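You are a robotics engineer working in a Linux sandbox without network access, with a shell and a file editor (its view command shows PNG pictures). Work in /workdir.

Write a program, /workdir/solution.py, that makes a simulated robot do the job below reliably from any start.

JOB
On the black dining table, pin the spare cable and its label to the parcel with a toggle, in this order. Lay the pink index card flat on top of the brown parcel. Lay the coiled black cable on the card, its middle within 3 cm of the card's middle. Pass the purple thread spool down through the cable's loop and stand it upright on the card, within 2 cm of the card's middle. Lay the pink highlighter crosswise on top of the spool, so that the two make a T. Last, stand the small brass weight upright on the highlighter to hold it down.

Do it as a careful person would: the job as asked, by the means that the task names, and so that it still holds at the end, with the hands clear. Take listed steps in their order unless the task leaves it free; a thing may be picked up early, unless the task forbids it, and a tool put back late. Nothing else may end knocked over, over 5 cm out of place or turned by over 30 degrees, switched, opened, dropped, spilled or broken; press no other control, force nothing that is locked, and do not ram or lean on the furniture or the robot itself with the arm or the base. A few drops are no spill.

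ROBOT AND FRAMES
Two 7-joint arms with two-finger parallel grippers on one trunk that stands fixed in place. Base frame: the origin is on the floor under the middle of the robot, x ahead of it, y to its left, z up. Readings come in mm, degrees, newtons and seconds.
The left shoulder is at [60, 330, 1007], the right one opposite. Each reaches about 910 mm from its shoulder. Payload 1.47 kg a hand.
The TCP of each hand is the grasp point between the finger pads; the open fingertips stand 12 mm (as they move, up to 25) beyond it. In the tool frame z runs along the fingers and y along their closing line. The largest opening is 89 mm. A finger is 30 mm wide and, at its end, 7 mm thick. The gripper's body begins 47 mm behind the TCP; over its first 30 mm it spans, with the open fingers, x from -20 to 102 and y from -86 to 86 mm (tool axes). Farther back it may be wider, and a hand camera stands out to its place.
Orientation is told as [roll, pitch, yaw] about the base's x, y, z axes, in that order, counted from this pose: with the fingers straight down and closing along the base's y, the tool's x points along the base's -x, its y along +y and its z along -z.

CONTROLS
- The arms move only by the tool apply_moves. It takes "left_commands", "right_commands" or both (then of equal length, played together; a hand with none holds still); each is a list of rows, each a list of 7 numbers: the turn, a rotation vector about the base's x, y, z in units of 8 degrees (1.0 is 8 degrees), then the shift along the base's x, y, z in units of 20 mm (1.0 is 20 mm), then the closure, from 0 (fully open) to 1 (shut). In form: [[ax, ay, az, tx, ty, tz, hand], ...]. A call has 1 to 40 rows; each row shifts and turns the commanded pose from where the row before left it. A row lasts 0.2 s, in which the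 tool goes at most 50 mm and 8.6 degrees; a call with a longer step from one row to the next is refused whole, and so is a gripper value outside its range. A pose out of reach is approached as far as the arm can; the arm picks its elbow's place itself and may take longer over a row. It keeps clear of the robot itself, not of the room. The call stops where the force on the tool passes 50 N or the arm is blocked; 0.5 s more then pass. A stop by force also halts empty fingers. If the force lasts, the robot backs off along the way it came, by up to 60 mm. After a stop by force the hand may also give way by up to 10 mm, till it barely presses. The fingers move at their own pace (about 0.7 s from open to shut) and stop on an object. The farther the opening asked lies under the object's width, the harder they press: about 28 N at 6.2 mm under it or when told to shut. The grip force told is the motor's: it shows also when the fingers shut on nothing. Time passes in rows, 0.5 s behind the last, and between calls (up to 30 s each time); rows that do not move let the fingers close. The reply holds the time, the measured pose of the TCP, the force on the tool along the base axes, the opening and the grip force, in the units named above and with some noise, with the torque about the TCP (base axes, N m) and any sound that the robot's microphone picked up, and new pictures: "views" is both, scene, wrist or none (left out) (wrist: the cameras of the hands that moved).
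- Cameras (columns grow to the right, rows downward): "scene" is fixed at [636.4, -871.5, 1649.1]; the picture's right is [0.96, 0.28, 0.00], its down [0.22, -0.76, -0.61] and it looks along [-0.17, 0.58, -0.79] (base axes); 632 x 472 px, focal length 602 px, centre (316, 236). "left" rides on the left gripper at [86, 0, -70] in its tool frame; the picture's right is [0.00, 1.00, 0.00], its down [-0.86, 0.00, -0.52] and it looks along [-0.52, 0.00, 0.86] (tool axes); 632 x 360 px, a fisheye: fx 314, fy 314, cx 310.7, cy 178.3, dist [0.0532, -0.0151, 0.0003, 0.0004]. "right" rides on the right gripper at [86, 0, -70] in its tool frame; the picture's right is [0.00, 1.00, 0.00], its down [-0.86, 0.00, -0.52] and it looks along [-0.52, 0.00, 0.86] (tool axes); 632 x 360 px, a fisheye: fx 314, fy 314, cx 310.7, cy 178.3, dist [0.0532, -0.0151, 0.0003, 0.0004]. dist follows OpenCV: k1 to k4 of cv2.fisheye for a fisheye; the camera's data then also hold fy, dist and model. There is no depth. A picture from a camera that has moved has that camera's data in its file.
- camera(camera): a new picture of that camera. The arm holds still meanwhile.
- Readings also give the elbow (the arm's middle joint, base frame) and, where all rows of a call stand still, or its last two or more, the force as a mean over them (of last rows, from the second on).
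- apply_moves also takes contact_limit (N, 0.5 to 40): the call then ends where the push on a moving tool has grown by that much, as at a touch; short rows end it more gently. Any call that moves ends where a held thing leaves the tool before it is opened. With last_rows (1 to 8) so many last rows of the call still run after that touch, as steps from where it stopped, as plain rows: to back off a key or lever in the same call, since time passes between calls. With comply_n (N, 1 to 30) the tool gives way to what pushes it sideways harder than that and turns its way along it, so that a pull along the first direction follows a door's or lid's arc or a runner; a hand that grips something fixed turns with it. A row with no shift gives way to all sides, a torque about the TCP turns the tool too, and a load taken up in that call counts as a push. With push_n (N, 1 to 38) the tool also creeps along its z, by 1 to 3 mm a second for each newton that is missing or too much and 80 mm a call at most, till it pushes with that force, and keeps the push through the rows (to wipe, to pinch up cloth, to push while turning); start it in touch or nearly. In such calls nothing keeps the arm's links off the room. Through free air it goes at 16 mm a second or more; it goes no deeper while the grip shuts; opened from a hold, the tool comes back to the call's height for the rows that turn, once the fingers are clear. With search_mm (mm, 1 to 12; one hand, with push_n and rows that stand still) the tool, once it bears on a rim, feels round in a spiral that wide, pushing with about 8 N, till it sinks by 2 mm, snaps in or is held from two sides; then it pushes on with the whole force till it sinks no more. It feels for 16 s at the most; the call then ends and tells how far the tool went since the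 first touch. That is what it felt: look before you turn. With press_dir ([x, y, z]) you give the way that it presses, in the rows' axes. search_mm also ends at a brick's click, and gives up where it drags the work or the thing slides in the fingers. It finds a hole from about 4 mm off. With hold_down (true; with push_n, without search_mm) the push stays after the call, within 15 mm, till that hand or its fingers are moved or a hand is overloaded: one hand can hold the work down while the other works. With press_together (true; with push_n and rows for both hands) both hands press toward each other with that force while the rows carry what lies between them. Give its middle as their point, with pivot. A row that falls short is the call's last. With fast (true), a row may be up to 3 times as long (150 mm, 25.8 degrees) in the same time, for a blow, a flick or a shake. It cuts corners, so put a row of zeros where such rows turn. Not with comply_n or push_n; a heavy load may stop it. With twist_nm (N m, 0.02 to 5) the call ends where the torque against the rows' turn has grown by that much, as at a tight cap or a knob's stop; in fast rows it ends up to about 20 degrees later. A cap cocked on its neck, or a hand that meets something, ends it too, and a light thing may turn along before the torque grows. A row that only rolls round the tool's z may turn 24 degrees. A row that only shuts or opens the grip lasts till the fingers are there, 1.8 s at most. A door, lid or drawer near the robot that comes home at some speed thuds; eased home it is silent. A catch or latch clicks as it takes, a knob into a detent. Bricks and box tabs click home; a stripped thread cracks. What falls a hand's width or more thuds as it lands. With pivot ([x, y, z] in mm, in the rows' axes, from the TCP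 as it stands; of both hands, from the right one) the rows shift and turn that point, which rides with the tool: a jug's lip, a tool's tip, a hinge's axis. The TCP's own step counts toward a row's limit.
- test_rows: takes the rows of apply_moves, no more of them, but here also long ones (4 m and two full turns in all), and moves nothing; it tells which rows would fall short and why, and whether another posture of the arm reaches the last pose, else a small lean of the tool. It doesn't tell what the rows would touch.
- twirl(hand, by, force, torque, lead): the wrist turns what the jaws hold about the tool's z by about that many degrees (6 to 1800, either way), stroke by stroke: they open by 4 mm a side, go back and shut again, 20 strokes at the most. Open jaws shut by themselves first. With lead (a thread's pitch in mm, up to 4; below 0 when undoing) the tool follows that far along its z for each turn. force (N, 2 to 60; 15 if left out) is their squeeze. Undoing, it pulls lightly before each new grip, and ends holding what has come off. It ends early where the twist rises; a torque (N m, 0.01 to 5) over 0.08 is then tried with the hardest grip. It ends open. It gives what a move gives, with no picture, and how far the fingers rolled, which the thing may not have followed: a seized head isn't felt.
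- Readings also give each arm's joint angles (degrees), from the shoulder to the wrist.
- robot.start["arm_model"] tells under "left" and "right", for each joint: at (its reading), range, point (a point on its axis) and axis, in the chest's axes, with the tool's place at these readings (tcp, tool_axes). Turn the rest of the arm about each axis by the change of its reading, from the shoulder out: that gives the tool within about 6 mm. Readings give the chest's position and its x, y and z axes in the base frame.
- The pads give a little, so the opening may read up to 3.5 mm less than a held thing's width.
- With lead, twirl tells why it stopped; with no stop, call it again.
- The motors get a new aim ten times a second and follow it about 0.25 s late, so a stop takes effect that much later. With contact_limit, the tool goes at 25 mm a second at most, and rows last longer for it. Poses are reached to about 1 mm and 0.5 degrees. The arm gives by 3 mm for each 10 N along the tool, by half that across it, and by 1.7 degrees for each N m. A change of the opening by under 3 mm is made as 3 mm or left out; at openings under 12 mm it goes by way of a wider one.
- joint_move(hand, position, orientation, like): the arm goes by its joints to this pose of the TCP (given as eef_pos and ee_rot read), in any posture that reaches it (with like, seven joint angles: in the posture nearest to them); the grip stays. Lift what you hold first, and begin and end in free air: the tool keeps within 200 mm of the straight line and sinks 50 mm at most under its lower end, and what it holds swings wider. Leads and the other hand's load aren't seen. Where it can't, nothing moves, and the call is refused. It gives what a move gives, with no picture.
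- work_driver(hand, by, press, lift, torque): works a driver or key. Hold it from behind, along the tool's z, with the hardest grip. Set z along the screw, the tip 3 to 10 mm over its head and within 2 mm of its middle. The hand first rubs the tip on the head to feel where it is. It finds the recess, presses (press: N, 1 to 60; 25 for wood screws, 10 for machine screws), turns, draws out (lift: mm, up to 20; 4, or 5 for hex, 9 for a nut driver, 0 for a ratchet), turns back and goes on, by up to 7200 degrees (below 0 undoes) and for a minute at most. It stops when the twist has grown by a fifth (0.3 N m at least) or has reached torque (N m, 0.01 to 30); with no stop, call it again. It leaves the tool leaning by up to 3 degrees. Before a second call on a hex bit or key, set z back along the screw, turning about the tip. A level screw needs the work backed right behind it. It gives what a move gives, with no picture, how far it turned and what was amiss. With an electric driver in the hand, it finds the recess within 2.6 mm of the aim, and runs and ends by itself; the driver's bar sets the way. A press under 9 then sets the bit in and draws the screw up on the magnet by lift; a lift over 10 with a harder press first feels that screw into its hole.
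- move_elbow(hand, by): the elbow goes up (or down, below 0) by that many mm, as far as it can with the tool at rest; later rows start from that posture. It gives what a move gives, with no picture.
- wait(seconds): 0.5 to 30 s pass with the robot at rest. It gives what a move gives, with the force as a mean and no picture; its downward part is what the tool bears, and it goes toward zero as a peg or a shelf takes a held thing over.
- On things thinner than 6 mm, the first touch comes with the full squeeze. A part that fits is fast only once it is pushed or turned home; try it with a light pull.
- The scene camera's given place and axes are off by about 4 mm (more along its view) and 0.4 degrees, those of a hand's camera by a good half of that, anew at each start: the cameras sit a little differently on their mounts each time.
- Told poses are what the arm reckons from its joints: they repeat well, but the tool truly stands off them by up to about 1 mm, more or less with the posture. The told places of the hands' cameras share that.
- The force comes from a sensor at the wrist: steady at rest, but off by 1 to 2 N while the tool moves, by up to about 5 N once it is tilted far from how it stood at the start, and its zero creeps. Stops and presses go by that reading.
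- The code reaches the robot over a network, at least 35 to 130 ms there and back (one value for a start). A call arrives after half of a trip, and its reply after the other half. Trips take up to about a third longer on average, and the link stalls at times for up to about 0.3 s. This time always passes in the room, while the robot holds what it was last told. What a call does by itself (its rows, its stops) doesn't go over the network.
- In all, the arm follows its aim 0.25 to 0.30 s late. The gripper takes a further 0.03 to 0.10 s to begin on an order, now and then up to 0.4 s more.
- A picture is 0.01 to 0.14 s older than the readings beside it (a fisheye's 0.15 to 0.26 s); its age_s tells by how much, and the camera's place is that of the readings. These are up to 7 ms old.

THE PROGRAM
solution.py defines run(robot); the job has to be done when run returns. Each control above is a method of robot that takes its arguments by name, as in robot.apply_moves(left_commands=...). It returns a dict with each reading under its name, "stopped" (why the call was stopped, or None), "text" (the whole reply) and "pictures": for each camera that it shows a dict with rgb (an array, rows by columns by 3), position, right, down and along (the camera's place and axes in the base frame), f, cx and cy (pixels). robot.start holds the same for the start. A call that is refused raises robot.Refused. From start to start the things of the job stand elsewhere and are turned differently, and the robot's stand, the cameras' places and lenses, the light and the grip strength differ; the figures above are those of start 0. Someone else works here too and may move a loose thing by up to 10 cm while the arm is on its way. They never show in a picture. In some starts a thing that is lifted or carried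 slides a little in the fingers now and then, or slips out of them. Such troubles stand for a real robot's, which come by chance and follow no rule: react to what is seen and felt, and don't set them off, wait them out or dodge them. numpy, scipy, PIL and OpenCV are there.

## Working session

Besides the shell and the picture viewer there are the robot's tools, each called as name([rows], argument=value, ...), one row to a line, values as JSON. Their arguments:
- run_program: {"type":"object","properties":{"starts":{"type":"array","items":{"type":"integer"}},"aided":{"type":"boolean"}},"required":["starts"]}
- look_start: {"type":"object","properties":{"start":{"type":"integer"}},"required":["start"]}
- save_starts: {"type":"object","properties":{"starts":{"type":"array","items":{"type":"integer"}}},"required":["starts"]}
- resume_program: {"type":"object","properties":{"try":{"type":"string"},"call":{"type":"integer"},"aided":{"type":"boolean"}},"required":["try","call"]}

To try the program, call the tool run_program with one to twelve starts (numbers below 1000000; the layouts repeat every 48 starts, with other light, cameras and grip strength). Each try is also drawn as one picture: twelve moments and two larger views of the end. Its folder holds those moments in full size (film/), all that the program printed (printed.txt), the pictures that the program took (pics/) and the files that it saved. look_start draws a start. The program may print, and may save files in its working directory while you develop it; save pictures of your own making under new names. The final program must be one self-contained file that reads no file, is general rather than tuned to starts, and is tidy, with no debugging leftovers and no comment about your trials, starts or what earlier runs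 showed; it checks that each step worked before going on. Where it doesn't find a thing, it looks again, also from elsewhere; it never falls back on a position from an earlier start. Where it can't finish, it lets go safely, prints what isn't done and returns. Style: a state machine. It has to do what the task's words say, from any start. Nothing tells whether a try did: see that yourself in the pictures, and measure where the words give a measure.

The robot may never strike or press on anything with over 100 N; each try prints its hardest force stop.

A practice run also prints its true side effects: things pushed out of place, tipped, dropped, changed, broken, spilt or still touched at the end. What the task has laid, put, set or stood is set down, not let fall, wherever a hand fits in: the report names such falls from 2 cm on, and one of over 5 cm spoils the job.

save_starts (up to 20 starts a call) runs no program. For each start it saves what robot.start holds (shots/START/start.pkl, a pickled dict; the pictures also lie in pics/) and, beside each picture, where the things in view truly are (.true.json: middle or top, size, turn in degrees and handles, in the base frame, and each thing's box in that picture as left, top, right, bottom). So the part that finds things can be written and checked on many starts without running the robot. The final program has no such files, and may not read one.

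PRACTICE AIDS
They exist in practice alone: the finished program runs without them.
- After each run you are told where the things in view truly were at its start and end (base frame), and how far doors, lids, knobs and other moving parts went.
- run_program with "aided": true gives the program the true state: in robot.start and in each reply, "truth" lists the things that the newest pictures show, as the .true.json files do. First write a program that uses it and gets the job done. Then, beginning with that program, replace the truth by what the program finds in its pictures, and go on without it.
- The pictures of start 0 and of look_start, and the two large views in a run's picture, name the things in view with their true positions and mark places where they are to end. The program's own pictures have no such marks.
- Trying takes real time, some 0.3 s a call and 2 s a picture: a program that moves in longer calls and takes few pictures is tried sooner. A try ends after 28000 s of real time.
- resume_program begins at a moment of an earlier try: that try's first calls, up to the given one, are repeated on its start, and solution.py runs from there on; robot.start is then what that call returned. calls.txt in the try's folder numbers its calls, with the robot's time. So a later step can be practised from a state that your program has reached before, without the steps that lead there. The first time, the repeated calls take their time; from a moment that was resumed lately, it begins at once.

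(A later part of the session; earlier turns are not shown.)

```bash
cd /workdir/dev; cat arm.py; cat tail.py
```

```text
# ---------------------------------------------------------------- moving an arm

class Trouble(Exception):
    """A step did not go as it should."""


class Lost(Trouble):
    """A thing that the job needs cannot be found."""


class Arm:
    """One arm with its hand and camera. `aim` is the commanded pose, `load` what the hand holds, in the tool's frame."""

    def __init__(self, robot, side):
        self.robot, self.side = robot, side
        self.chain = Chain(robot.start["arm_model"][side], robot.start["chest position"])
        self.closure, self.load, self.parked, self.camera_error = 0.0, None, False, 0.0
        self.note(robot.start)
        self.aim = self.pose

    def note(self, reply):
        """Takes in a reply's readings, and tells why the call was stopped, if it was."""
        position, angles, self.gap, self.joints = (reply[f"{self.side}_{name}"]
                                                   for name in ("eef_pos", "ee_rot", "finger_gap", "joint angles"))
        self.pose = Pose(position, Rotation.from_euler("xyz", angles, degrees=True).as_matrix() @ TOOL_AT_REST)
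        return reply.get("stopped")

    @property
    def carried(self):
        return Thing(self.load.kind, self.pose @ self.load.pose)

    @property
    def sideways(self):
        return self.pose.R[:, 1]

    @property
    def contorted(self):
        return abs(self.joints[2]) > 50 or abs(self.joints[4]) > 60

    def bearing(self, point):
        return heading_of(point - self.chain.shoulder)

    def lofted(self, pose, height):
        """A pose at this height over another, drawn toward the shoulder as far as it takes to be within easy reach."""
        poses = [Pose(at_height(pose.p, height) - back * way(self.bearing(pose.p)), pose.R) for back in range(0, 300, 30)]
        return next((pose for pose in poses if len(self.chain.postures(pose, slack=30)[0])), poses[0])

    def outermost(self, pose):
        """Points on the hand and its load at a pose."""
        points = hand_points(round(self.gap))[0]
        return pose.out(np.vstack([points, self.load.hull]) if self.load else points)

    def rows(self, poses, step, turn):
        rows = []
        for last, pose in zip([self.aim, *poses], poses):
            swing, shift = last.turn_to(pose), pose.p - last.p
            count = max(1, int(np.ceil(max(np.linalg.norm(shift) / step, np.linalg.norm(swing) / turn))))
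            rows += [[*(swing / count / 8).tolist(), *(shift / count / 20).tolist(), self.closure]] * count
        return rows

    def can_follow(self, poses):
        reply = self.robot.test_rows(**{f"{self.side}_commands": self.rows(poses, 200, 30)})
        return "fall short" not in reply["text"]

    def play(self, *poses, step=40.0, turn=8.0, **options):
        """Goes through poses, and tells why it was stopped, if it was."""
        rows, start, aim, self.parked = self.rows(poses, step, turn), self.aim, poses[-1], False
        line = aim.p - start.p
        for first in range(0, len(rows), 40):
            stopped = self.note(self.robot.apply_moves(**{f"{self.side}_commands": rows[first:first + 40]}, **options))
            if stopped:
                aim = start.toward(aim, (self.pose.p - start.p) @ line / (line @ line + 1e-9))
                break
        # The commanded pose is not told, but long moves end all around it.
        astray = np.linalg.norm(self.pose.p - aim.p) > 1.6 or np.linalg.norm(self.pose.turn_to(aim)) > 1.0
        self.aim = aim.toward(self.pose, 1.0 if astray else 0.25 * (np.linalg.norm(line) > 40))
        return stopped

    def move(self, *poses, leeway=12.0, **options):
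        stopped = self.play(*poses, **options)
        if stopped:
            raise Trouble(f"the {self.side} arm was stopped: {stopped}")
        if np.linalg.norm(self.pose.p - poses[-1].p) > leeway:
            raise Trouble(f"the {self.side} arm fell short")

    def settle(self, pose):
        """Takes out what a move has left over."""
        for _ in range(2):
            if np.linalg.norm(self.aim.p - pose.p) > 0.5 or np.linalg.norm(self.aim.turn_to(pose)) > 0.3:
                self.move(pose, step=10)

    def swing(self, pose, posture, splits=2):
        """Goes by the joints to a pose, ending near a given posture; where no way is found, it goes by halves."""
        angles = Rotation.from_matrix(pose.R @ TOOL_AT_REST).as_euler("xyz", degrees=True)
        try:
            stopped = self.note(self.robot.joint_move(hand=self.side, position=pose.p.tolist(),
                                                      orientation=angles.tolist(), like=posture.tolist()))
        except self.robot.Refused:
            log_note(self, f"refused {splits}")
            if not splits:
                raise
            halfway = (self.joints + posture) / 2
            self.swing(self.lofted(self.chain.tool_at(halfway), max(self.pose.p[2], pose.p[2]) + 20), halfway, splits - 1)
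            return self.swing(pose, posture, splits - 1)
        self.aim, self.parked = self.pose, False
        if stopped:
            raise Trouble(f"the {self.side} arm was stopped: {stopped}")

    def feel_down(self, pose, beyond=4.0, limit=1.2):
        """Sinks gently on to a pose; tells how far over it something was touched, or None if nothing was."""
        stages = [pose + UP * height for height in (6, -beyond) if self.pose.p[2] > pose.p[2] + height + 1]
        touched = np.inf
        while stages:
            stopped = self.play(stages[0], step=1.0 if len(stages) > 1 else 0.5, contact_limit=limit)
            over = self.pose.p[2] - pose.p[2]
            if not stopped:
                stages.pop(0)
            elif "left the tool" in stopped:
                raise Trouble("it has left the fingers")
            elif over < 2.0 or touched - over < 1.5:
                return over
            else:
                touched = over
        return None

    def drag(self, pose, push):
        """Presses down, moves level to over a pose and lifts off; tells why it was stopped, if it was."""
        start, end = self.aim, Pose(at_height(pose.p, self.aim.p[2]), pose.R)
        # What is dragged follows a turn only while it slides, so a short way is made longer by going to and fro.
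        strokes = int(np.ceil((1.6 * np.linalg.norm(start.turn_to(end)) - apart(start.p, end.p)) / 10))
        zigzag = [start.toward(end, (i + 1) / (strokes + 1)) + (-1) ** i * 5 * self.sideways for i in range(strokes)]
        stopped = self.play(*[start] * 4, *zigzag, end, step=7, turn=2, push_n=push, press_dir=[0, 0, -1])
        clear = self.aim + UP * 40
        if self.play(clear, step=10):  # lifting off may be felt as a loss of what the fingers were pressing on
            self.move(clear, step=10)
        return stopped

    def land_aside(self, rest, by):
        """Sets the load down a hair's breadth beside where it hangs. The joints stick, so this may take several hops."""
        sideways = self.sideways
        target = self.carried.p @ sideways + by
        rest += sideways * (target - (rest @ self.load.pose).p @ sideways)
        for tolerance in np.linspace(0.2, 0.45, 8):
            self.move(self.aim + UP * 3, Pose(at_height(rest.p, self.aim.p[2] + 6), rest.R), step=3)
            if self.feel_down(rest) is None:
                raise Trouble("there is nothing under it")
            left = target - self.carried.p @ sideways
            log_note(self, f"hop -> {left:.2f} aim-pose {(self.aim.p - self.pose.p) @ sideways:.2f}")
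            if abs(left) < tolerance:
                break
            rest += sideways * left / 2
        self.steady()

    def steady(self):
        """Commands the very pose that the arm has, so that it has no reason to twitch when the fingers move."""
        self.play(self.pose)

    def set_gap(self, gap):
        self.closure = float(np.clip(1 - gap / OPEN, 0, 1))
        self.play(self.aim)

    def holds(self, grip):
        return abs(self.gap - grip.width) < min(3.5, 0.6 * grip.width)

    def check_hold(self):
        if not self.holds(GRIPS[self.load.kind]):
            raise Trouble("it has left the fingers")

    def rest(self, seconds=0.5):
        self.note(self.robot.wait(seconds=seconds))

    def look(self):
        """A picture, taken after a pause: pictures lag behind the readings."""
        self.rest()
        picture = dict(self.robot.camera(camera=self.side)["pictures"][self.side])
        picture["position"] = np.array(picture["position"]) - self.camera_error * self.sideways
        return View(picture, self.gap)
# ---- development only
NAMES={'index card':CARD,'small parcel':PARCEL,'coiled cable':CABLE,'thread spool':SPOOL,'highlighter':PEN,'brass weight':WEIGHT}
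TRUTH={}; CLOCK=[0]; CALLS=[0]; LOG=[]; JOB=[]
def out(*a):
    LOG.append(' '.join(str(x) for x in a)); open('log.txt','a').write(LOG[-1]+'\n')
class Spy:
    def __init__(s,r): s.r=r; s.start=r.start; s.Refused=r.Refused; s.see(r.start)
    def see(s,o):
        CLOCK[0]=o.get('clock',CLOCK[0])
        for t in o.get('truth') or []:
            if t['name'] in NAMES:
                k=NAMES[t['name']]; old=TRUTH.get(k); TRUTH[k]=t
                if old and (np.abs(np.subtract(old['centre'],t['centre'])).max()>(1.5 if not (JOB and any(a.load and a.load.kind is k for a in JOB[0].arms)) else 1e9) or abs(old['tilt']-t['tilt'])>2): out('      T',t['name'],t['centre'],'yaw',t['yaw'],'tilt',t['tilt'],t['foot_top_z'])
        if o.get('stopped') and 'as much as was asked' not in str(o['stopped']): out('      stop:',o['stopped'])
        for l in str(o.get('text','')).split('\n'):
            if 'sound' in l.lower() or 'microphone' in l.lower(): out('      ',l[:200])
        return o
    def __getattr__(s,n):
        def f(**k):
            CALLS[0]+=1; o=getattr(s.r,n)(**k)
            if n=='test_rows' and 'fall short' in o['text']: out('      test:',o['text'][:260].replace('\n',' '))
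            if n=='joint_move': out('      swing to',o[k['hand']+'_joint angles'])
            if n=='camera': out('      pic',CALLS[0],k['camera'])
            return s.see(o)
        return f
def true_p(k):
    t=TRUTH[k]; p=np.array(t['centre'],float)
    return p-about(2,t['yaw'])@[19.5,-2.5,0] if k is CABLE else p
def log(job,state): JOB[:]=[job]; out('%s %s  t=%.0f call %d'%(state.name,job.errand.name,CLOCK[0],CALLS[0]))
def log_note(job,text): out('   ',text)
def log_seen(job,th,reach):
    e=''
    if th.kind in TRUTH and th.match>0.2: e='err %s %.1f'%(np.round((th.p-true_p(th.kind))[:2],1),wrap(th.yaw-TRUTH[th.kind]['yaw'],th.kind.period) if th.kind.period else 0)
    out('    seen',th.kind.name,'r%d'%reach,'m%.2f'%th.match,np.round(th.p),'%.0f'%th.yaw,e)
def true_miss(arm):
    if PEN not in TRUTH or WEIGHT not in TRUTH: return ''
    return '%.1f'%(np.subtract(TRUTH[PEN]['centre'],TRUTH[WEIGHT]['centre'])@arm.sideways)
def log_held(job,arm):
    k=job.errand
    if k in TRUTH and arm.load.kind is k:
        o=arm.robot.camera(camera=arm.side); t=TRUTH[k]; c=arm.carried
        out('    held off',np.round(about(2,-tool_heading(arm.pose))@(at_height(true_p(k),t['foot_top_z'][0])-c.p),1),'tilt',t['tilt'])
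def log_survey(job):
    out('    survey',' '.join('%s %.2f/%s'%(k.name.split()[-1][:5],t.match,'%.0f'%apart(t.p,true_p(k)) if k in TRUTH else '?') for k,t in job.things.items()))
def log_check(job):
    txt=''
    if CARD in TRUTH and PARCEL in TRUTH:
        c=np.array(TRUTH[CARD]['centre'],float); txt='card-parcel %.0f'%apart(c,TRUTH[PARCEL]['centre'])
        for k in job.pile[1:]:
            if k in TRUTH: txt+=' %s %.0f'%(k.name[:5],apart(c,TRUTH[k]['centre']))
    out('    done',len(job.done),txt)
_print=print
def print(*a): out('!!',*a); _print(*a)
def run(robot):
    import time; t0=time.process_time()
    try: Job(Spy(robot)).run()
    except Exception:
        import traceback; out(traceback.format_exc()); raise
    out('end t=%.0f calls %d cpu %.0f'%(CLOCK[0],CALLS[0],time.process_time()-t0))
```

```bash
cd /workdir/dev; cat plan.py
```

```text
# ---------------------------------------------------------------- planning

BEAM_FRONT, BEAM_HALF_LENGTH = 170.0, 450.0
LAMP_DEPTH, LAMP_HEADROOM, CHAIR_DEPTH = 550.0, 215.0, 260.0
LEANS, RIGHTING_LEANS = (31.0, 20.0, 42.0, 52.0), (-20.0, 70.0, -28.0, 62.0)
HOVER = 22.0


@dataclass(frozen=True)
class Grip:
    """The openings before, in and after a hold, and the heights of the pads' lowest corner and middle on the thing."""
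    opening: float
    width: float
    squeeze: float
    release: float
    low: float
    middle: float


GRIPS = {CARD: Grip(26, 2, 0, 26, 0, 0), CABLE: Grip(34, 14, 5, 27, 2, 13), SPOOL: Grip(52, 29.5, 24, 40, 19, 33),
         PEN: Grip(40, 16, 11, 24, 1.5, 8.5), WEIGHT: Grip(40, 19, 14, 27, 3, 12),
         LYING_SPOOL: Grip(52, 29, 22, 40, 2, 15), LYING_WEIGHT: Grip(40, 19, 14, 28, 1.5, 9.5)}


class Scene:
    """The table and the things known to be on it."""

    def __init__(self, table):
        self.table, self.things = table, {}

    def free_space(self, points):
        """The distance of points from the table, the robot's beam, the lamp far back and the chairs at the sides."""
        over, beyond, depth = points[..., 2] - TABLE_TOP, self.table.clearance(points), self.table.depth(points)
        beam = np.maximum(points[..., 0] - BEAM_FRONT, np.abs(points[..., 1]) - BEAM_HALF_LENGTH)
        return np.min([np.maximum(over, beyond), np.maximum(over, beam),
                       np.maximum(LAMP_DEPTH - depth, LAMP_HEADROOM - over),
                       np.max([CHAIR_DEPTH - depth, 100 - beyond, over - 250], 0)], 0)

    def room(self, pose, gap, apart_from=()):
        """How close the hand at this pose comes to the things."""
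        points, needs = hand_points(gap)
        points = pose.out(points)
        return min([(thing.distance(points) - needs).min() for thing in self.things.values()
                    if thing.kind not in apart_from and apart(thing.p, pose.p) < 350], default=np.inf)

    def posture(self, arm, pose, gap):
        """The cost of an arm's easiest posture at a pose, and that posture; the cost is infinite where there is none."""
        points, needs = hand_points(gap)
        if (self.free_space(pose.out(points)) < needs).any():
            return np.inf, None
        joints, elbows, wrists = arm.chain.postures(pose)
        links = np.stack([wrists, (wrists + elbows) / 2, elbows])
        stretch = np.linalg.norm(wrists - arm.chain.shoulder, axis=1) - arm.chain.length
        costs = (1300 - elbows[:, 2]) / 8 + np.abs(joints) @ [0, 0, 0.15, 0, 0.15, 0, 0.1] + np.maximum(stretch + 40, 0)
        costs[(self.free_space(links) < 70).any(0) | (wrists[:, 0] < 120)] = np.inf
        return (costs.min(), joints[costs.argmin()]) if np.isfinite(costs).any() else (np.inf, None)

    def cost(self, arm, poses, gap, apart_from=()):
        """What it costs to take an arm through these poses: more where it is stretched or near other things."""
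        room = min(self.room(pose, gap, apart_from) for pose in poses)
        if room < 3:
            return np.inf
        return max(self.posture(arm, pose, gap)[0] for pose in poses) + 4 * max(0, 14 - room)

    def headroom(self, points):
        """How far these points have to rise to pass over what is near them, and over any small thing that is moved there."""
        loose = [thing.top for thing in self.things.values() if not thing.raised and thing.kind is not PARCEL]
        rises = [max([TABLE_TOP + MARKER.height, *loose]) + 8 - points[:, 2].min()]
        for thing in self.things.values():
            near = thing.clearance(points) < 25
            rises += [thing.top + 12 - points[near, 2].min()] if near.any() else []
        return max(rises)

    def overpass(self, arm, goal):
        """Poses from above an arm's hand to above a goal. A load goes no higher than it has to."""
        count = 2 + int(max(apart(arm.pose.p, goal.p) / 30, np.linalg.norm(arm.pose.turn_to(goal)) / 7.5))
        poses = [arm.pose.toward(goal, share) for share in np.linspace(0, 1, count)]
        heights = np.array([pose.p[2] + self.headroom(arm.outermost(pose)) for pose in poses])
        exact = [0, -1] if arm.load else range(count)
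        heights[exact] = np.maximum(heights[exact], [poses[i].p[2] for i in exact])
        heights = (heights - 25 * np.abs(np.arange(count) - np.arange(count)[:, None])).max(1)
        return [Pose(at_height(pose.p, z), pose.R) for pose, z in zip(poses, heights)]

    def viewpoint(self, arms, point, distance=240.0, turned=0.0):
        """An arm and a pose from which it sees a point ahead of its fingers, and as nearly from above as may be."""
        options = []
        for arm, lean, aside in itertools.product(arms, (25, 31, 40, 50, 60), (0, -30, 30)):
            heading = arm.bearing(point) + turned + aside
            eye = point - distance * leaning(heading, lean - CAMERA_TILT + 12)[:, 2]
            pose = with_camera_at(eye, heading, lean)
            cost = self.posture(arm, pose, OPEN)[0] + 2 * abs(lean - 25) + abs(aside) / 3 + 25 * arm.parked
            options.append((cost, (arm, pose)))
        return cheapest(options)

    def free_spots(self, kind, reserved):
        """Places on the table with room around them for a thing and for the hand."""
        spots = self.table.front.out(lattice(np.arange(70, 420, 35), np.arange(-350, 351, 35), [0]))
        others = [thing for other, thing in self.things.items() if other is not kind]
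        room = np.min([thing.clearance(spots) for thing in (*others, future_pile(self, kind), *reserved)], 0)
        return spots[room > 45 + (kind.length + kind.overhang) / 2]


def with_camera_at(eye, heading, lean):
    return Pose(eye - leaning(heading, lean) @ CAMERA_ON_TOOL.p, leaning(heading, lean))


def cheapest(options):
    """The best of options that come as (cost, option), or None if none is possible."""
    cost, best = min(options, key=lambda option: option[0], default=(np.inf, None))
    return best if np.isfinite(cost) else None


def pad_pose(heading, lean, grip):
    """The tool's pose that centres its pads on the upright line through the origin."""
    axes, rise, angle = leaning(heading, lean), grip.middle - grip.low, np.radians(abs(lean))
    back = rise * np.tan(angle)
    ahead = min(rise / np.tan(angle), 2 * FINGER_HALF_WIDTH / np.cos(angle) - back)
    corner = axes @ [-FINGER_HALF_WIDTH * np.sign(lean), 0, tip_reach(grip.width)]
    return Pose(UP * grip.low - way(heading) * np.sign(lean) * (ahead - back) / 2 - corner, axes)


def plain_holds(kind):
    """The tool's poses in a thing's frame: along what is long, round what stands, on the cable's loop."""
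    for lean in LEANS:
        if kind is CABLE:
            poses = [pad_pose(angle + side, lean, GRIPS[kind]) + way(angle) * 27
                     for angle in range(60, 226, 15) for side in (-90, 90)]
        else:
            poses = [pad_pose(heading, lean, GRIPS[kind]) for heading in range(0, 360, 180 if kind.period else 15)]
        yield abs(lean - CAMERA_TILT) / 2, [(pose, Thing(kind, pose.inverse())) for pose in poses]


def righting_holds(lying):
    """Holds on a toppled thing that leave the fingers clear of the table both as it lies and as it stands."""
    kind = next(upright for upright in TOPPLED if TOPPLED[upright] is lying)
    for lean in RIGHTING_LEANS:
        axes, down = leaning(0, lean), np.sign(lean)
        tips = lattice([-FINGER_HALF_WIDTH, FINGER_HALF_WIDTH], [0], [tip_reach(kind.width)]) @ axes.T
        pose = Pose([down * (kind.width / 2 - 1.5 - (down * tips[:, 0]).max()), 0,
                     max(1, kind.height - 33) - tips[:, 2].min()], axes)
        foot = Pose([(lying.overhang - lying.length) / 2, 0, lying.level], about(1, 90) @ about(2, 90 - 90 * down))
        ends = [Pose(np.zeros(3), about(2, turn)) for turn in np.arange(0, 360, lying.period)]
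        yield 0, [(end @ foot @ pose, Thing(kind, pose.inverse())) for end in ends]


def tool_heading(pose):
    return heading_of(pose.R[:, 1]) + 90


@dataclass
class Carry:
    """An arm, its hold in a thing's frame, the thing in the tool's frame, and the goals that it can be taken to."""
    arm: Arm
    hold: Pose
    load: Thing
    goals: list


def ranked_goals(scene, arm, load, goals):
    """Of the (cost, pose) that goals(arm, load) gives those in reach, with the cost of the posture, the best one first."""
    options = []
    for cost, goal in goals(arm, load):
        pose = goal @ load.pose.inverse()
        options.append((cost + max(scene.posture(arm, at, GRIPS[load.kind].release)[0] for at in (pose, pose + UP * 40)), goal))
    return sorted((option for option in options if np.isfinite(option[0])), key=lambda option: option[0])


def plan_carry(scene, arms, thing, goals, holds=plain_holds):
    """The best way to take a thing to one of its goals."""
    grip, options = GRIPS[thing.kind], []
    exempt = [other.kind for other in scene.things.values() if other is thing or other.top < thing.p[2] + 1]
    for arm, (lean_cost, choices) in itertools.product(arms, holds(thing.kind)):
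        picks = []
        for hold, load in choices:
            pose = thing.pose @ hold
            aside = abs(wrap(tool_heading(pose) - arm.bearing(pose.p)))
            if aside < 115 or thing.toppled:
                picks.append((scene.cost(arm, [pose, pose + UP * 50], grip.opening, exempt) + aside / 5, hold, load))
        for pick_cost, hold, load in sorted(picks, key=lambda pick: pick[0])[:6 if thing.kind.period else 1]:
            ranked = ranked_goals(scene, arm, load, goals) if np.isfinite(pick_cost) else []
            if ranked:
                options.append((lean_cost + pick_cost + ranked[0][0], Carry(arm, hold, load, [goal for _, goal in ranked])))
    return cheapest(options)


def future_pile(scene, kind):
    """The room that the pile takes up by the time that this kind of thing is fetched."""
    height = {CABLE: 37, SPOOL: 51, PEN: 77}.get(kind, 94)
    return standing(Kind("pile", 172, 172, height, 0, 0), scene.things[PARCEL].p)


def hemmed_in(scene, arms, kind):
    """Whether the hands can get at a thing now, but could not once the pile has grown beside it."""
    thing, pile, later = scene.things[kind], future_pile(scene, kind), Scene(scene.table)
    later.things = {**scene.things, pile.kind: pile}
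    now, then = (plan_carry(state, arms, thing, lambda arm, load: [(0, thing.pose)]) for state in (scene, later))
    return bool(now and not then)


def facing(arm, load, point, asides=range(-60, 61, 15)):
    """Poses of a load at a point, with the hand about in line with its arm, and what that costs."""
    yaw = arm.bearing(point) - tool_heading(load.pose.inverse())
    return [(abs(aside) / 5, Pose(point, about(2, yaw + aside))) for aside in asides]


# ---------------------------------------------------------------- planning for the card

BITE, PINCH_BACK = 15.0, 40.0
SLIDE_GAP, SLIDE_PUSH = 40, 8.0


@dataclass(frozen=True)
class Pinch:
    """A level hold on one side of the card, counted in quarter turns, off that side's middle and askew to it."""
    side: int
    offset: float
    roll: float
    skew: float = 0.0

    @property
    def depth(self):
        return (CARD.length, CARD.width)[self.side % 2]

    @property
    def frame(self):
        """In the card's frame: x leads from the held side across the card."""
        return Pose(np.zeros(3), about(2, 90 * self.side))

    @property
    def hold(self):
        tip = np.array([BITE - self.depth / 2, self.offset, CARD.height / 2])
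        return self.frame @ Pose(tip - way(self.skew) * tip_reach(CARD.height), leaning(self.skew, 90, self.roll))

    def approach(self, card):
        """The tool's poses at a card: above, before and on its side."""
        pose = card @ self.hold
        before = pose + pose.R[:, 2] * -PINCH_BACK
        return [before + UP * 130, before, pose]

    def laying(self, on_parcel, parcel, pitch):
        """The tool's poses that lay the card: its far side is set on the parcel, and the near one let down on a finger."""
        frame, gap, slope = parcel.pose @ on_parcel @ self.frame, GRIPS[CARD].release, np.radians(pitch)
        line = frame.out(lattice(np.arange(0, self.depth / 2), [0], [0]))
        foot = apart(line[parcel.clearance(line) < -16][-1], frame.p)
        tipped = frame @ Pose([foot, 0, 0], about(1, pitch)) @ Pose([-self.depth / 2, 0, 0], np.eye(3))
        touch = tipped @ self.frame.inverse() @ self.hold
        resting = tipped.out([-self.depth / 2, 0, CARD.height / 2 - gap / 2])
        lowest = 2.5 + FINGER_THICKNESS * np.cos(slope) + (BITE + FINGER_HALF_WIDTH * abs(np.radians(self.skew))) * np.sin(slope)
        heights = np.linspace(resting[2] - frame.p[2], lowest, 4)[1:]
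        feet = (foot, foot, self.depth / 2)
        arc = [touch + (frame.out([x - np.sqrt(self.depth ** 2 - z ** 2), 0, z]) - resting) for x, z in zip(feet, heights)]
        return [touch, *arc, arc[-1] + frame.R[:, 0] * -(BITE + 15)]


def pinches(skews):
    return [Pinch(side, share * ((CARD.width, CARD.length)[side % 2] / 2 - 20), roll, skew)
            for side in range(4) for share in (0, -0.5, 0.5, -1, 1) for roll in (-90, 90) for skew in skews]


def plan_layings(scene, arm, pinch):
    """The ways to lay a pinched card, the best one first: the cost, the card's pose on the parcel, and the pitch."""
    parcel, options = scene.things[PARCEL], []
    for turn, pitch in itertools.product(range(0, 360, 30), (45, 36)):
        aside = abs(wrap(parcel.yaw + turn + 90 * pinch.side - arm.bearing(parcel.p)))
        if aside < 100:
            on_parcel = Pose(UP * PARCEL.height, about(2, turn))
            touch, *_, away = pinch.laying(on_parcel, parcel, pitch)
            askew = 0 if turn % 180 == 0 else 40 if turn % 90 == 0 else 70
            cost = scene.cost(arm, [touch + UP * HOVER, away], GRIPS[CARD].release, [CARD, PARCEL])
            options.append((cost + askew + aside / 4 + 45 - pitch, on_parcel, pitch))
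    return sorted((option for option in options if np.isfinite(option[0])), key=lambda option: option[0])


class CardPlanner:
    """Finds how to pinch the card where it overhangs the table, or else how to slide it to such a place."""
    CELL, TURN = 10.0, 15.0

    def __init__(self, scene, arms, finger_margin):
        self.scene, self.arms, self.card, self.margin = scene, arms, scene.things[CARD], finger_margin
        self.laying = functools.lru_cache(None)(
            lambda arm, pinch: next((cost for cost, *_ in plan_layings(scene, arm, pinch)), np.inf))

    def finger_room(self, card, pinch):
        corners = [[x, 0, tip_reach(CARD.height)] for x in (-FINGER_HALF_WIDTH, FINGER_HALF_WIDTH)]
        return self.scene.table.clearance((card @ pinch.hold).out(corners)).min() - self.margin

    def pinch_cost(self, arm, card, pinch):
        cost = self.scene.cost(arm, pinch.approach(card), GRIPS[CARD].opening, [CARD])
        if np.isfinite(cost):
            cost += self.laying(arm, replace(pinch, offset=0.0)) + abs(pinch.offset) / 2 + 3 * abs(pinch.skew)
        return cost

    def pinch_here(self):
        """An arm and a pinch for the card as it lies."""
        rooms = [(self.finger_room(self.card.pose, pinch), pinch) for pinch in pinches((0, -8, 8, -16, 16))]
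        return cheapest((self.pinch_cost(arm, self.card.pose, pinch) + 5 * max(0, 3.5 - room), (arm, pinch))
                        for room, pinch in rooms if room > 0 for arm in self.arms)

    def rim_places(self):
        """Poses of the card at the near and right rims that leave room for a pinch, with their own costs."""
        table = self.scene.table
        for rim, turn, pinch in itertools.product(table.rims[:2], np.arange(-90, 90, self.TURN), pinches([0])):
            card = Pose(rim.p, about(2, self.card.yaw + turn))
            tool = card @ pinch.hold
            if tool.R[:, 2] @ rim.R[:, 0] > -0.3:
                continue
            inset = min(rim.into(tool.out([x, 0, tip_reach(CARD.height)]))[0]
                        for x in (-FINGER_HALF_WIDTH, FINGER_HALF_WIDTH)) - self.margin - 5.5
            for along in np.arange(-450, 451, 30):
                place = card + rim.R @ [-inset, along, 0]
                support = -table.clearance(place.p)
                if support > 12 and inset > 12 and table.depth(place.p) < CHAIR_DEPTH - 40:
                    yield 3 * max(0, 26 - support) + abs(pinch.offset) / 2, place, pinch

    def chart(self):
        """The card's poses on a grid about its present one, and its distance from other things at each of them."""
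        table = self.scene.table
        depth, across, _ = table.front.into(self.card.p)
        xs, ys = (np.arange(low + (start - low) % self.CELL, high, self.CELL)
                  for low, high, start in ((0, max(depth + 60, 450), depth), (-450, 450, across)))
        spots = table.front.out(np.stack(np.meshgrid(xs, ys, [0.0], indexing="ij"), -1)[:, :, 0])
        yaws = self.card.yaw + np.arange(-90, 90, self.TURN)
        rooms = {}
        for kind, thing in self.scene.things.items():
            if kind is not CARD:
                rim = thing.hull[:len(kind.outline):2, :2] @ [1, 1j]
                local = (rim - (spots[..., :2] @ [1, 1j])[..., None, None]) * np.exp(-1j * np.radians(yaws))[:, None]
                rooms[kind] = CARD.clearance(local.real, local.imag).min(-1)
        return spots, yaws, rooms

    def slide(self):
        """The card's pose after the next slide, the things that are in its way, and its whole path to the rim."""
        spots, yaws, rooms = self.chart()
        tolls = 1 + sum(np.clip(22 - room, 0, 18) / 6 + (room < 4) * (40 if kind in GRIPS else 4000)
                        for kind, room in rooms.items())
        tolls += 4000 * (self.scene.table.clearance(spots) > -8)[..., None]
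        nodes = np.arange(tolls.size).reshape(tolls.shape)
        links = [(nodes[:-1], nodes[1:], 1), (nodes[:, :-1], nodes[:, 1:], 1), (nodes[:-1, :-1], nodes[1:, 1:], 1.41),
                 (nodes[1:, :-1], nodes[:-1, 1:], 1.41), (nodes, np.roll(nodes, 1, 2), 6)]
        a, b, lengths = (np.concatenate(parts) for parts in zip(*[
            (a.ravel(), b.ravel(), np.full(a.size, length)) for a, b, length in links]))
        graph = sparse.csr_matrix((lengths * (tolls.flat[a] + tolls.flat[b]), (a, b)), (nodes.size, nodes.size))

        def node_of(pose):
            i, j = np.unravel_index(np.linalg.norm(spots - at_height(pose.p, TABLE_TOP), axis=-1).argmin(), spots.shape[:2])
            return nodes[i, j, np.abs(wrap(yaws - heading_of(pose.R[:, 0]), 180)).argmin()]

        costs, before = sparse.csgraph.dijkstra(graph, False, node_of(self.card.pose), True)
        best, goal = np.inf, None
        for cost, place, pinch in sorted(((cost + costs[node_of(place)], place, pinch)
                                          for cost, place, pinch in self.rim_places()), key=lambda option: option[0]):
            if cost + 120 > best:
                break
            cost += min(self.pinch_cost(arm, place, pinch) for arm in self.arms)
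            if cost < best:
                best, goal = cost, place
        if goal is None:
            raise Trouble("there is no place at the table's rim to take the card from")
        path = [node_of(goal)]
        while before[path[0]] >= 0:
            path.insert(0, before[path[0]])
        poses = [Pose(spots[i, j], about(2, yaws[k])) for i, j, k in zip(*np.unravel_index(path, nodes.shape))][1:-1] + [goal]
        least = {kind: room.flat[path].min() for kind, room in rooms.items()}
        blockers = [kind for kind, room in rooms.items() if least[kind] < min(4, room.flat[path[0]]) and kind in GRIPS]
        return self.straight_leg(poses, least), blockers, poses

    def straight_leg(self, poses, least):
        """The last of the path's poses that the card gets to in one straight slide, with no less room than the path."""
        for pose in poses[::-1]:
            turn = wrap(heading_of(pose.R[:, 0]) - self.card.yaw, 180)
            end = Pose(pose.p, about(2, self.card.yaw + turn))
            steps = [Thing(CARD, self.card.pose.toward(end, share)) for share in np.linspace(0.1, 1, 16)]
            if pose is poses[0] or apart(pose.p, self.card.p) < 220 and all(
                    step.clearance(self.scene.things[kind].hull).min() > min(room, 16) - 2
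                    for kind, room in least.items() for step in steps):
                return end


def plan_slide(scene, arms, card, end):
    """An arm and its poses on the card at the start and the end of a slide."""
    options = []
    for arm, lean, aside in itertools.product(arms, (8, 20, 32, 45), range(-45, 46, 15)):
        middle = card.pose.toward(end, 0.5)
        axes = leaning(arm.bearing(middle.p) + aside, lean)
        corner = axes @ [-FINGER_HALF_WIDTH, 0, tip_reach(SLIDE_GAP)]
        hold = middle.inverse() @ Pose(middle.p + UP * CARD.height - corner, axes)
        poses = [card.pose @ hold, middle @ hold, end @ hold]
        beneath = [CARD, PARCEL] if card.raised else [CARD]
        cost = scene.cost(arm, poses + [poses[0] + UP * 50, poses[2] + UP * 50], SLIDE_GAP, beneath)
        options.append((cost + lean / 2 + abs(aside) / 5 + 20 * arm.parked, (arm, hold)))
    return cheapest(options)
```

```bash
cd /workdir/dev; sed -n 1,300p job.py
```

```text
# ---------------------------------------------------------------- the job

ORDER = (CARD, CABLE, SPOOL, PEN, WEIGHT)
SURVEY_ORDER = (PARCEL, CARD, MARKER, PEN, CABLE, SPOOL, WEIGHT)
ELBOW_UP = np.array([0.0, 0, 0, 90, 0, 60, 0])
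SWING_ROOM = 175.0
CABLE_MIDDLE = (19.5, -2.5, 0)


class State(enum.Enum):
    (SURVEY, LOCATE, SLIDE_CARD, PINCH_CARD, LAY_CARD, GRASP, SET_DOWN, BALANCE, CHECK, RECOVER, GIVE_UP, RETREAT,
     DONE) = range(13)


def sure_match(kind):
    return {CABLE: 0.35, LYING_SPOOL: 0.4, LYING_WEIGHT: 0.4}.get(kind, 0.55)


def stray(kind, last_seen):
    """A stand-in for a thing that has fallen, until it is found again."""
    return standing(kind, at_height(last_seen.p, TABLE_TOP), last_seen.yaw, match=0.0)


class Job:
    """The state machine: each state is a method that returns the next one."""

    def __init__(self, robot):
        self.robot, self.arms, self.scene = robot, [Arm(robot, side) for side in SIDES], None
        self.done = []              # the things that have been seen to be in their places, in order
        self.errand = CARD          # the thing that is being handled
        self.to_move = []           # things that have to go to a free place before all else, the last one first
        self.card_path = []         # where the card is going to be slid
        self.arm, self.goal = None, None
        self.pinch, self.pinched_at, self.finger_margin = None, None, 4.5
        self.pen_arm, self.pen_hold, self.trim = None, None, 0.0
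        self.visits = Counter()

    def run(self):
        state = State.SURVEY
        while state is not State.DONE:
            self.visits[state, len(self.done)] += 1
            if self.visits[state, len(self.done)] > (12 if state in (State.RECOVER, State.BALANCE) else 24):
                state = State.GIVE_UP
            try:
                log(self, state)
                state = getattr(self, state.name.lower())()
            except (Trouble, self.robot.Refused) as trouble:
                print(f"{self.errand.name}: {trouble}")
                way_out = State.GIVE_UP if isinstance(trouble, Lost) else State.RECOVER
                state = {State.GIVE_UP: State.RETREAT, State.RETREAT: State.DONE}.get(state, way_out)
        left = [kind.name for kind in ORDER if kind not in self.done]
        print("Not in place: " + ", ".join(left) if left else "All five things are in place.")

    @property
    def things(self):
        return self.scene.things

    @property
    def wanted(self):
        return ORDER[len(self.done)]

    @property
    def pile(self):
        """What is thought to be on the parcel, rightly or not, from the bottom up."""
        return [kind for kind in ORDER if kind in self.things and self.things[kind].raised]

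    # Getting about

    def park(self, arm):
        if not arm.parked:
            self.go(arm, Pose([330, 1.35 * arm.chain.shoulder[1], 1060], leaning(0, CAMERA_TILT)))
            arm.parked = True

    def travel(self, arm, goal, then=(), by_joints=False):
        for other in self.arms:
            if other is not arm:
                self.park(other)
        self.go(arm, goal, then, by_joints)

    def gets_to(self, arm, goal, then):
        """Whether an arm gets to a pose, and on through the poses `then`, without a change of its posture."""
        return arm.can_follow([*self.scene.overpass(arm, goal)[::3], goal, *then])

    def go(self, arm, goal, then=(), by_joints=False):
        """Up, across and down to a pose, in a posture from which the arm can go on through the poses `then`."""
        route = self.scene.overpass(arm, goal)
        if by_joints or arm.contorted and not arm.load or not self.gets_to(arm, goal, then):
            posture = self.scene.posture(arm, [goal, *then][-1], round(float(arm.gap)))[1]
            height = max([TABLE_TOP + PARCEL.height, *(thing.top for thing in self.things.values())]) + SWING_ROOM
            arm.move(route[0], arm.lofted(arm.pose, max(height, arm.pose.p[2])), step=30, leeway=70)
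            arm.swing(arm.lofted(goal, max(height, goal.p[2])), ELBOW_UP if posture is None else posture)
            route = route[-1:]
            if not arm.can_follow([*route, goal, *then]):
                raise Trouble(f"the {arm.side} arm cannot get there")
        for leg in (route[:1], route[1:], [goal]):
            if leg and (np.linalg.norm(leg[-1].p - arm.pose.p) > 2 or np.linalg.norm(arm.pose.turn_to(leg[-1])) > 1):
                arm.move(*leg)

    # Looking

    def look_at(self, point, turned=0.0, distance=240.0):
        found = self.scene.viewpoint([arm for arm in self.arms if not arm.load], point, distance, turned)
        if not found:
            raise Trouble("no camera can get a view of that place")
        arm, pose = found
        self.travel(arm, pose)
        return arm.look()

    def vacancy(self, kind):
        """A test of where on the table a thing of this kind could be."""
        def allowed(points):
            free = (self.scene.table.clearance(points) < -3) & (self.scene.table.depth(points) < LAMP_DEPTH + 90)
            for other, thing in self.things.items():
                if other is not kind and not thing.raised:
                    free &= thing.clearance(points) > min(kind.width / 2, 20) - 6
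            return free
        return allowed

    def search_table(self, views, kinds):
        for kind in kinds:
            self.things.pop(kind, None)
        for kind in kinds:
            finds = [search(views, guise, self.scene.table.front.out([260, 0, 0]), 560, 2.5, self.vacancy(kind))
                     for guise in guises(kind)]
            thing = max(finds, key=lambda find: find.match)
            if thing.match > 0.6 * sure_match(thing.kind):
                self.things[kind] = thing

    def refresh(self, view, kind, reach=14.0, strictness=1.0):
        """Measures a thing anew where it is thought to be; tells whether it is there."""
        known = self.things[kind]
        if known.kind is WEIGHT and known.raised:
            thing = yellow_disc(view, known)
        else:
            thing = search([view], known.kind, known.p, reach, 1.0, yaw=known.yaw, swing=10)
        log_seen(self, thing, reach)
        if thing.match > strictness * sure_match(known.kind):
            self.things[kind] = thing
        return self.things[kind] is thing

    def seek(self, view, kind):
        """Searches for a thing around its last place, on the table and on the parcel; tells whether it is there."""
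        places = [(at_height(self.things[kind].p, TABLE_TOP), 130, self.vacancy(kind))]
        if kind in ORDER and PARCEL in self.things:
            base = self.things[CARD if CARD in self.done else PARCEL]
            places.append((at_height(base.p, base.top), 70, lambda spots: base.clearance(spots) < 0))
        finds = [search([view], guise, foot, reach, 1.5, allowed) for foot, reach, allowed in places for guise in guises(kind)]
        thing = max(finds, key=lambda find: find.match - sure_match(find.kind))
        log_seen(self, thing, 130)
        if thing.match > sure_match(thing.kind):
            self.things[kind] = thing
        return self.things[kind] is thing

    def tell_stance(self, kind):
        """Tells by views from two sides whether a thing stands or lies."""
        foot = self.things[kind].p
        views = [self.look_at(foot + UP * kind.level, turned, 200) for turned in (-35, 35)]
        upright, lying = (search(views, guise, foot, 20, 1.0) for guise in guises(kind))
        log_note(self, f"stance {upright.match:.2f} {lying.match:.2f}")
        self.things[kind] = lying if lying.match + 0.15 > upright.match else upright

    def find(self, kind):
        """Looks at a thing from close by; if it is not there, looks from other sides, and then over the whole table."""
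        for attempt in range(3):
            for turned in (0, 45) if kind in self.things else ():
                view = self.look_at(self.things[kind].p + UP * kind.level, turned)
                if self.refresh(view, kind) or self.seek(view, kind):
                    for other, thing in list(self.things.items()):
                        if other is not kind and not thing.raised and apart(thing.p, self.things[kind].p) < 150:
                            self.refresh(view, other)
                    if kind in TOPPLED and (self.things[kind].toppled or self.things[kind].match < 0.68):
                        self.tell_stance(kind)
                    return view
            if attempt < 2:
                spots = lattice([90, 260, 430], [-290, -100, 100, 290], [0]) + [40 * attempt, 30 * attempt, 0]
                self.search_table([self.look_at(spot, 30 * attempt, 330) for spot in self.scene.table.front.out(spots)], [kind])
        raise Lost(f"the {kind.name} is nowhere to be seen")

    def follow_pile(self, view):
        """Moves the whole pile to where this view shows it; returns that motion."""
        card = self.things[CARD]
        shift, match = common_shift(view, [self.things[kind] for kind in self.pile], 10)
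        log_note(self, f"follow {match:.2f} {shift}")
        motion = Pose(shift * (match > 0.08), np.eye(3))
        if match < 0.2:
            seen = search([view], CARD, card.p, 110, 1.5, yaw=card.yaw, swing=45)
            log_note(self, f"follow wide {seen.match:.2f} {np.round(seen.p - card.p, 1)}")
            if seen.match > 0.3 and apart(seen.p, card.p) > 12:
                motion = seen.pose @ card.pose.inverse()
        for kind in (PARCEL, *self.pile):
            self.things[kind].pose = motion @ self.things[kind].pose
        return motion

    def study_load(self, arm, view):
        """Measures how the hand holds the cable or the spool, which have to be set down in a narrow place."""
        carried = arm.carried
        if carried.kind is CABLE:
            seen = search([view], CABLE, carried.p, 12, 0.7, yaw=carried.yaw, swing=8)
        else:
            seen = yellow_disc(view, carried)
        log_note(self, f"in hand {seen.match:.2f} {np.round(about(2, -tool_heading(arm.pose)) @ (seen.p - carried.p), 2)} {seen.yaw - carried.yaw:.1f} gap {arm.gap}")
        if seen.match > 0.8 * sure_match(carried.kind):
            arm.load.pose = arm.pose.inverse() @ seen.pose

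    def miss(self, view, pen):
        """How far the pen's axis lies to the side of the hand's load."""
        sideways = self.arm.sideways
        centred = pen.pose + sideways * ((self.arm.carried.p - pen.p) @ sideways)
        return pen_offset(view, centred) * np.sign(centred.R[:, 1] @ sideways)

    # Where things belong

    def in_place(self, kind):
        thing, card = self.things[kind], self.things[CARD]
        if kind is CARD:
            return apart(thing.p, self.things[PARCEL].p) < 20
        if kind is CABLE:
            return apart(thing.pose.out(CABLE_MIDDLE), card.p) < 26 and apart(thing.p, card.p) < 16
        if kind is SPOOL:
            return not thing.toppled and apart(thing.p, card.p) < 17 and apart(thing.p, self.things[CABLE].p) < 14
        support, leeway = (self.things[SPOOL], 12) if kind is PEN else (self.things[PEN], 20)
        return bool(self.pen_arm) and apart(thing.p, support.p) < leeway and abs(thing.p[2] - support.top) < 8

    def next_errand(self):
        """The thing to handle next: one that lies wrongly on the pile, one that has to be moved first, or the wanted one."""
        if self.pile != self.done:
            return self.pile[-1]
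        early = (kind for kind in ORDER[1:]
                 if not self.done and kind in self.things and hemmed_in(self.scene, self.arms, kind))
        return self.to_move[-1] if self.to_move else next(early, self.wanted)

    def pile_goals(self, arm, load):
        """Where the thing that is wanted next may go on the pile."""
        card = self.things[CARD]
        if load.kind is CABLE:
            waiting = np.reshape([self.things[kind].p for kind in ORDER[2:] if kind in self.things], (-1, 3))
            return [(cost + 15 * abs(goal.R[:, 0] @ card.pose.R[:, 1])
                     + np.maximum(60 - Thing(CABLE, goal).clearance(waiting), 0).sum(), goal + goal.R[:, 0] * -6)
                    for cost, goal in facing(arm, load, at_height(card.p, card.top))]
        if load.kind is SPOOL:
            loop = self.things[CABLE].p
            middle = card.p + (loop - card.p) * min(1, 12 / (apart(card.p, loop) + 1e-6))
            return facing(arm, load, at_height(middle, card.top))
        spool = self.things[SPOOL]
        if load.kind is PEN:
            weight = self.things.get(WEIGHT)
            relay = 60 * bool(weight and apart(weight.p, arm.chain.shoulder) > 800)
            return [(2 * cost + relay, goal) for cost, goal in facing(arm, load, at_height(spool.p, spool.top))]
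        pen, hold = self.things[PEN], load.pose.inverse()
        tool = min((pen.pose @ Pose(np.zeros(3), about(2, turn)) @ self.pen_hold for turn in (0, 180)),
                   key=lambda pose: abs(wrap(tool_heading(pose) - arm.bearing(pen.p))))
        goal = Pose(pen.pose.out([pen.pose.into(spool.p)[0] / 2, 0, PEN.height]),
                    about(2, tool_heading(tool) - tool_heading(hold)))
        return [(np.linalg.norm((goal @ hold).turn_to(tool)), goal)] if arm is self.pen_arm else []

    def table_goals(self, arm, load):
        """Free places on the table that both arms reach."""
        spots = self.scene.free_spots(self.errand, [Thing(CARD, pose) for pose in self.card_path])
        costs = np.max([np.linalg.norm(spots - other.chain.shoulder, axis=1) for other in self.arms], 0) / 2
        return [(costs[i] + cost, goal) for i in np.argsort(costs)[:4]
                for cost, goal in facing(arm, load, spots[i], range(-60, 61, 30))
                if self.scene.room(goal @ load.pose.inverse(), GRIPS[load.kind].opening, guises(self.errand)) > 8]

    def choose_goal(self, arm, goals):
        """Takes the first of these goals that spares the load a swing high through the air."""
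        hold = arm.load.pose.inverse()
        self.goal = next((goal for goal in goals[:8]
                          if self.gets_to(arm, goal @ hold + UP * HOVER, [goal @ hold, goal @ hold + UP * 50])), goals[0])

    def let_go(self, arm):
        """Opens the hand where it is, and draws it up clear of the thing."""
        thing, grip = arm.carried, GRIPS[arm.load.kind]
        self.things[self.errand] = standing(thing.kind, at_height(thing.p, self.goal.p[2]), thing.yaw)
        arm.load = None
        arm.set_gap(grip.release)
        if self.errand in (PEN, WEIGHT):
            arm.set_gap(grip.opening)
        arm.move(arm.aim + UP * (thing.kind.height + 10), step=8)

    def put_down(self, arm):
        """Sets the hand's load on a free place of the table."""
        goals = [goal for _, goal in ranked_goals(self.scene, arm, arm.load, self.table_goals)]
        if not goals:
            raise Trouble("there is no free place for it on the table")
        self.choose_goal(arm, goals)
        return self.set_down()

    # The states

    def survey(self):
        views = []
        for arm in self.arms if self.visits[State.SURVEY, 0] % 2 else self.arms[::-1]:
            arm.set_gap(OPEN)
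            arm.swing(with_camera_at(np.array([400, arm.chain.shoulder[1], 1200]), 0, 22), ELBOW_UP)
            views.append(arm.look())
        self.scene = Scene(Table(views))
        near_rim = np.array([self.scene.table.front.p[0], 0, TABLE_TOP])
        for arm in self.arms:
            side = np.sign(arm.chain.shoulder[1])
            for eye, lean in (([150, 250 * side, 400], 31), ([350, 190 * side, 320], 40)):
```

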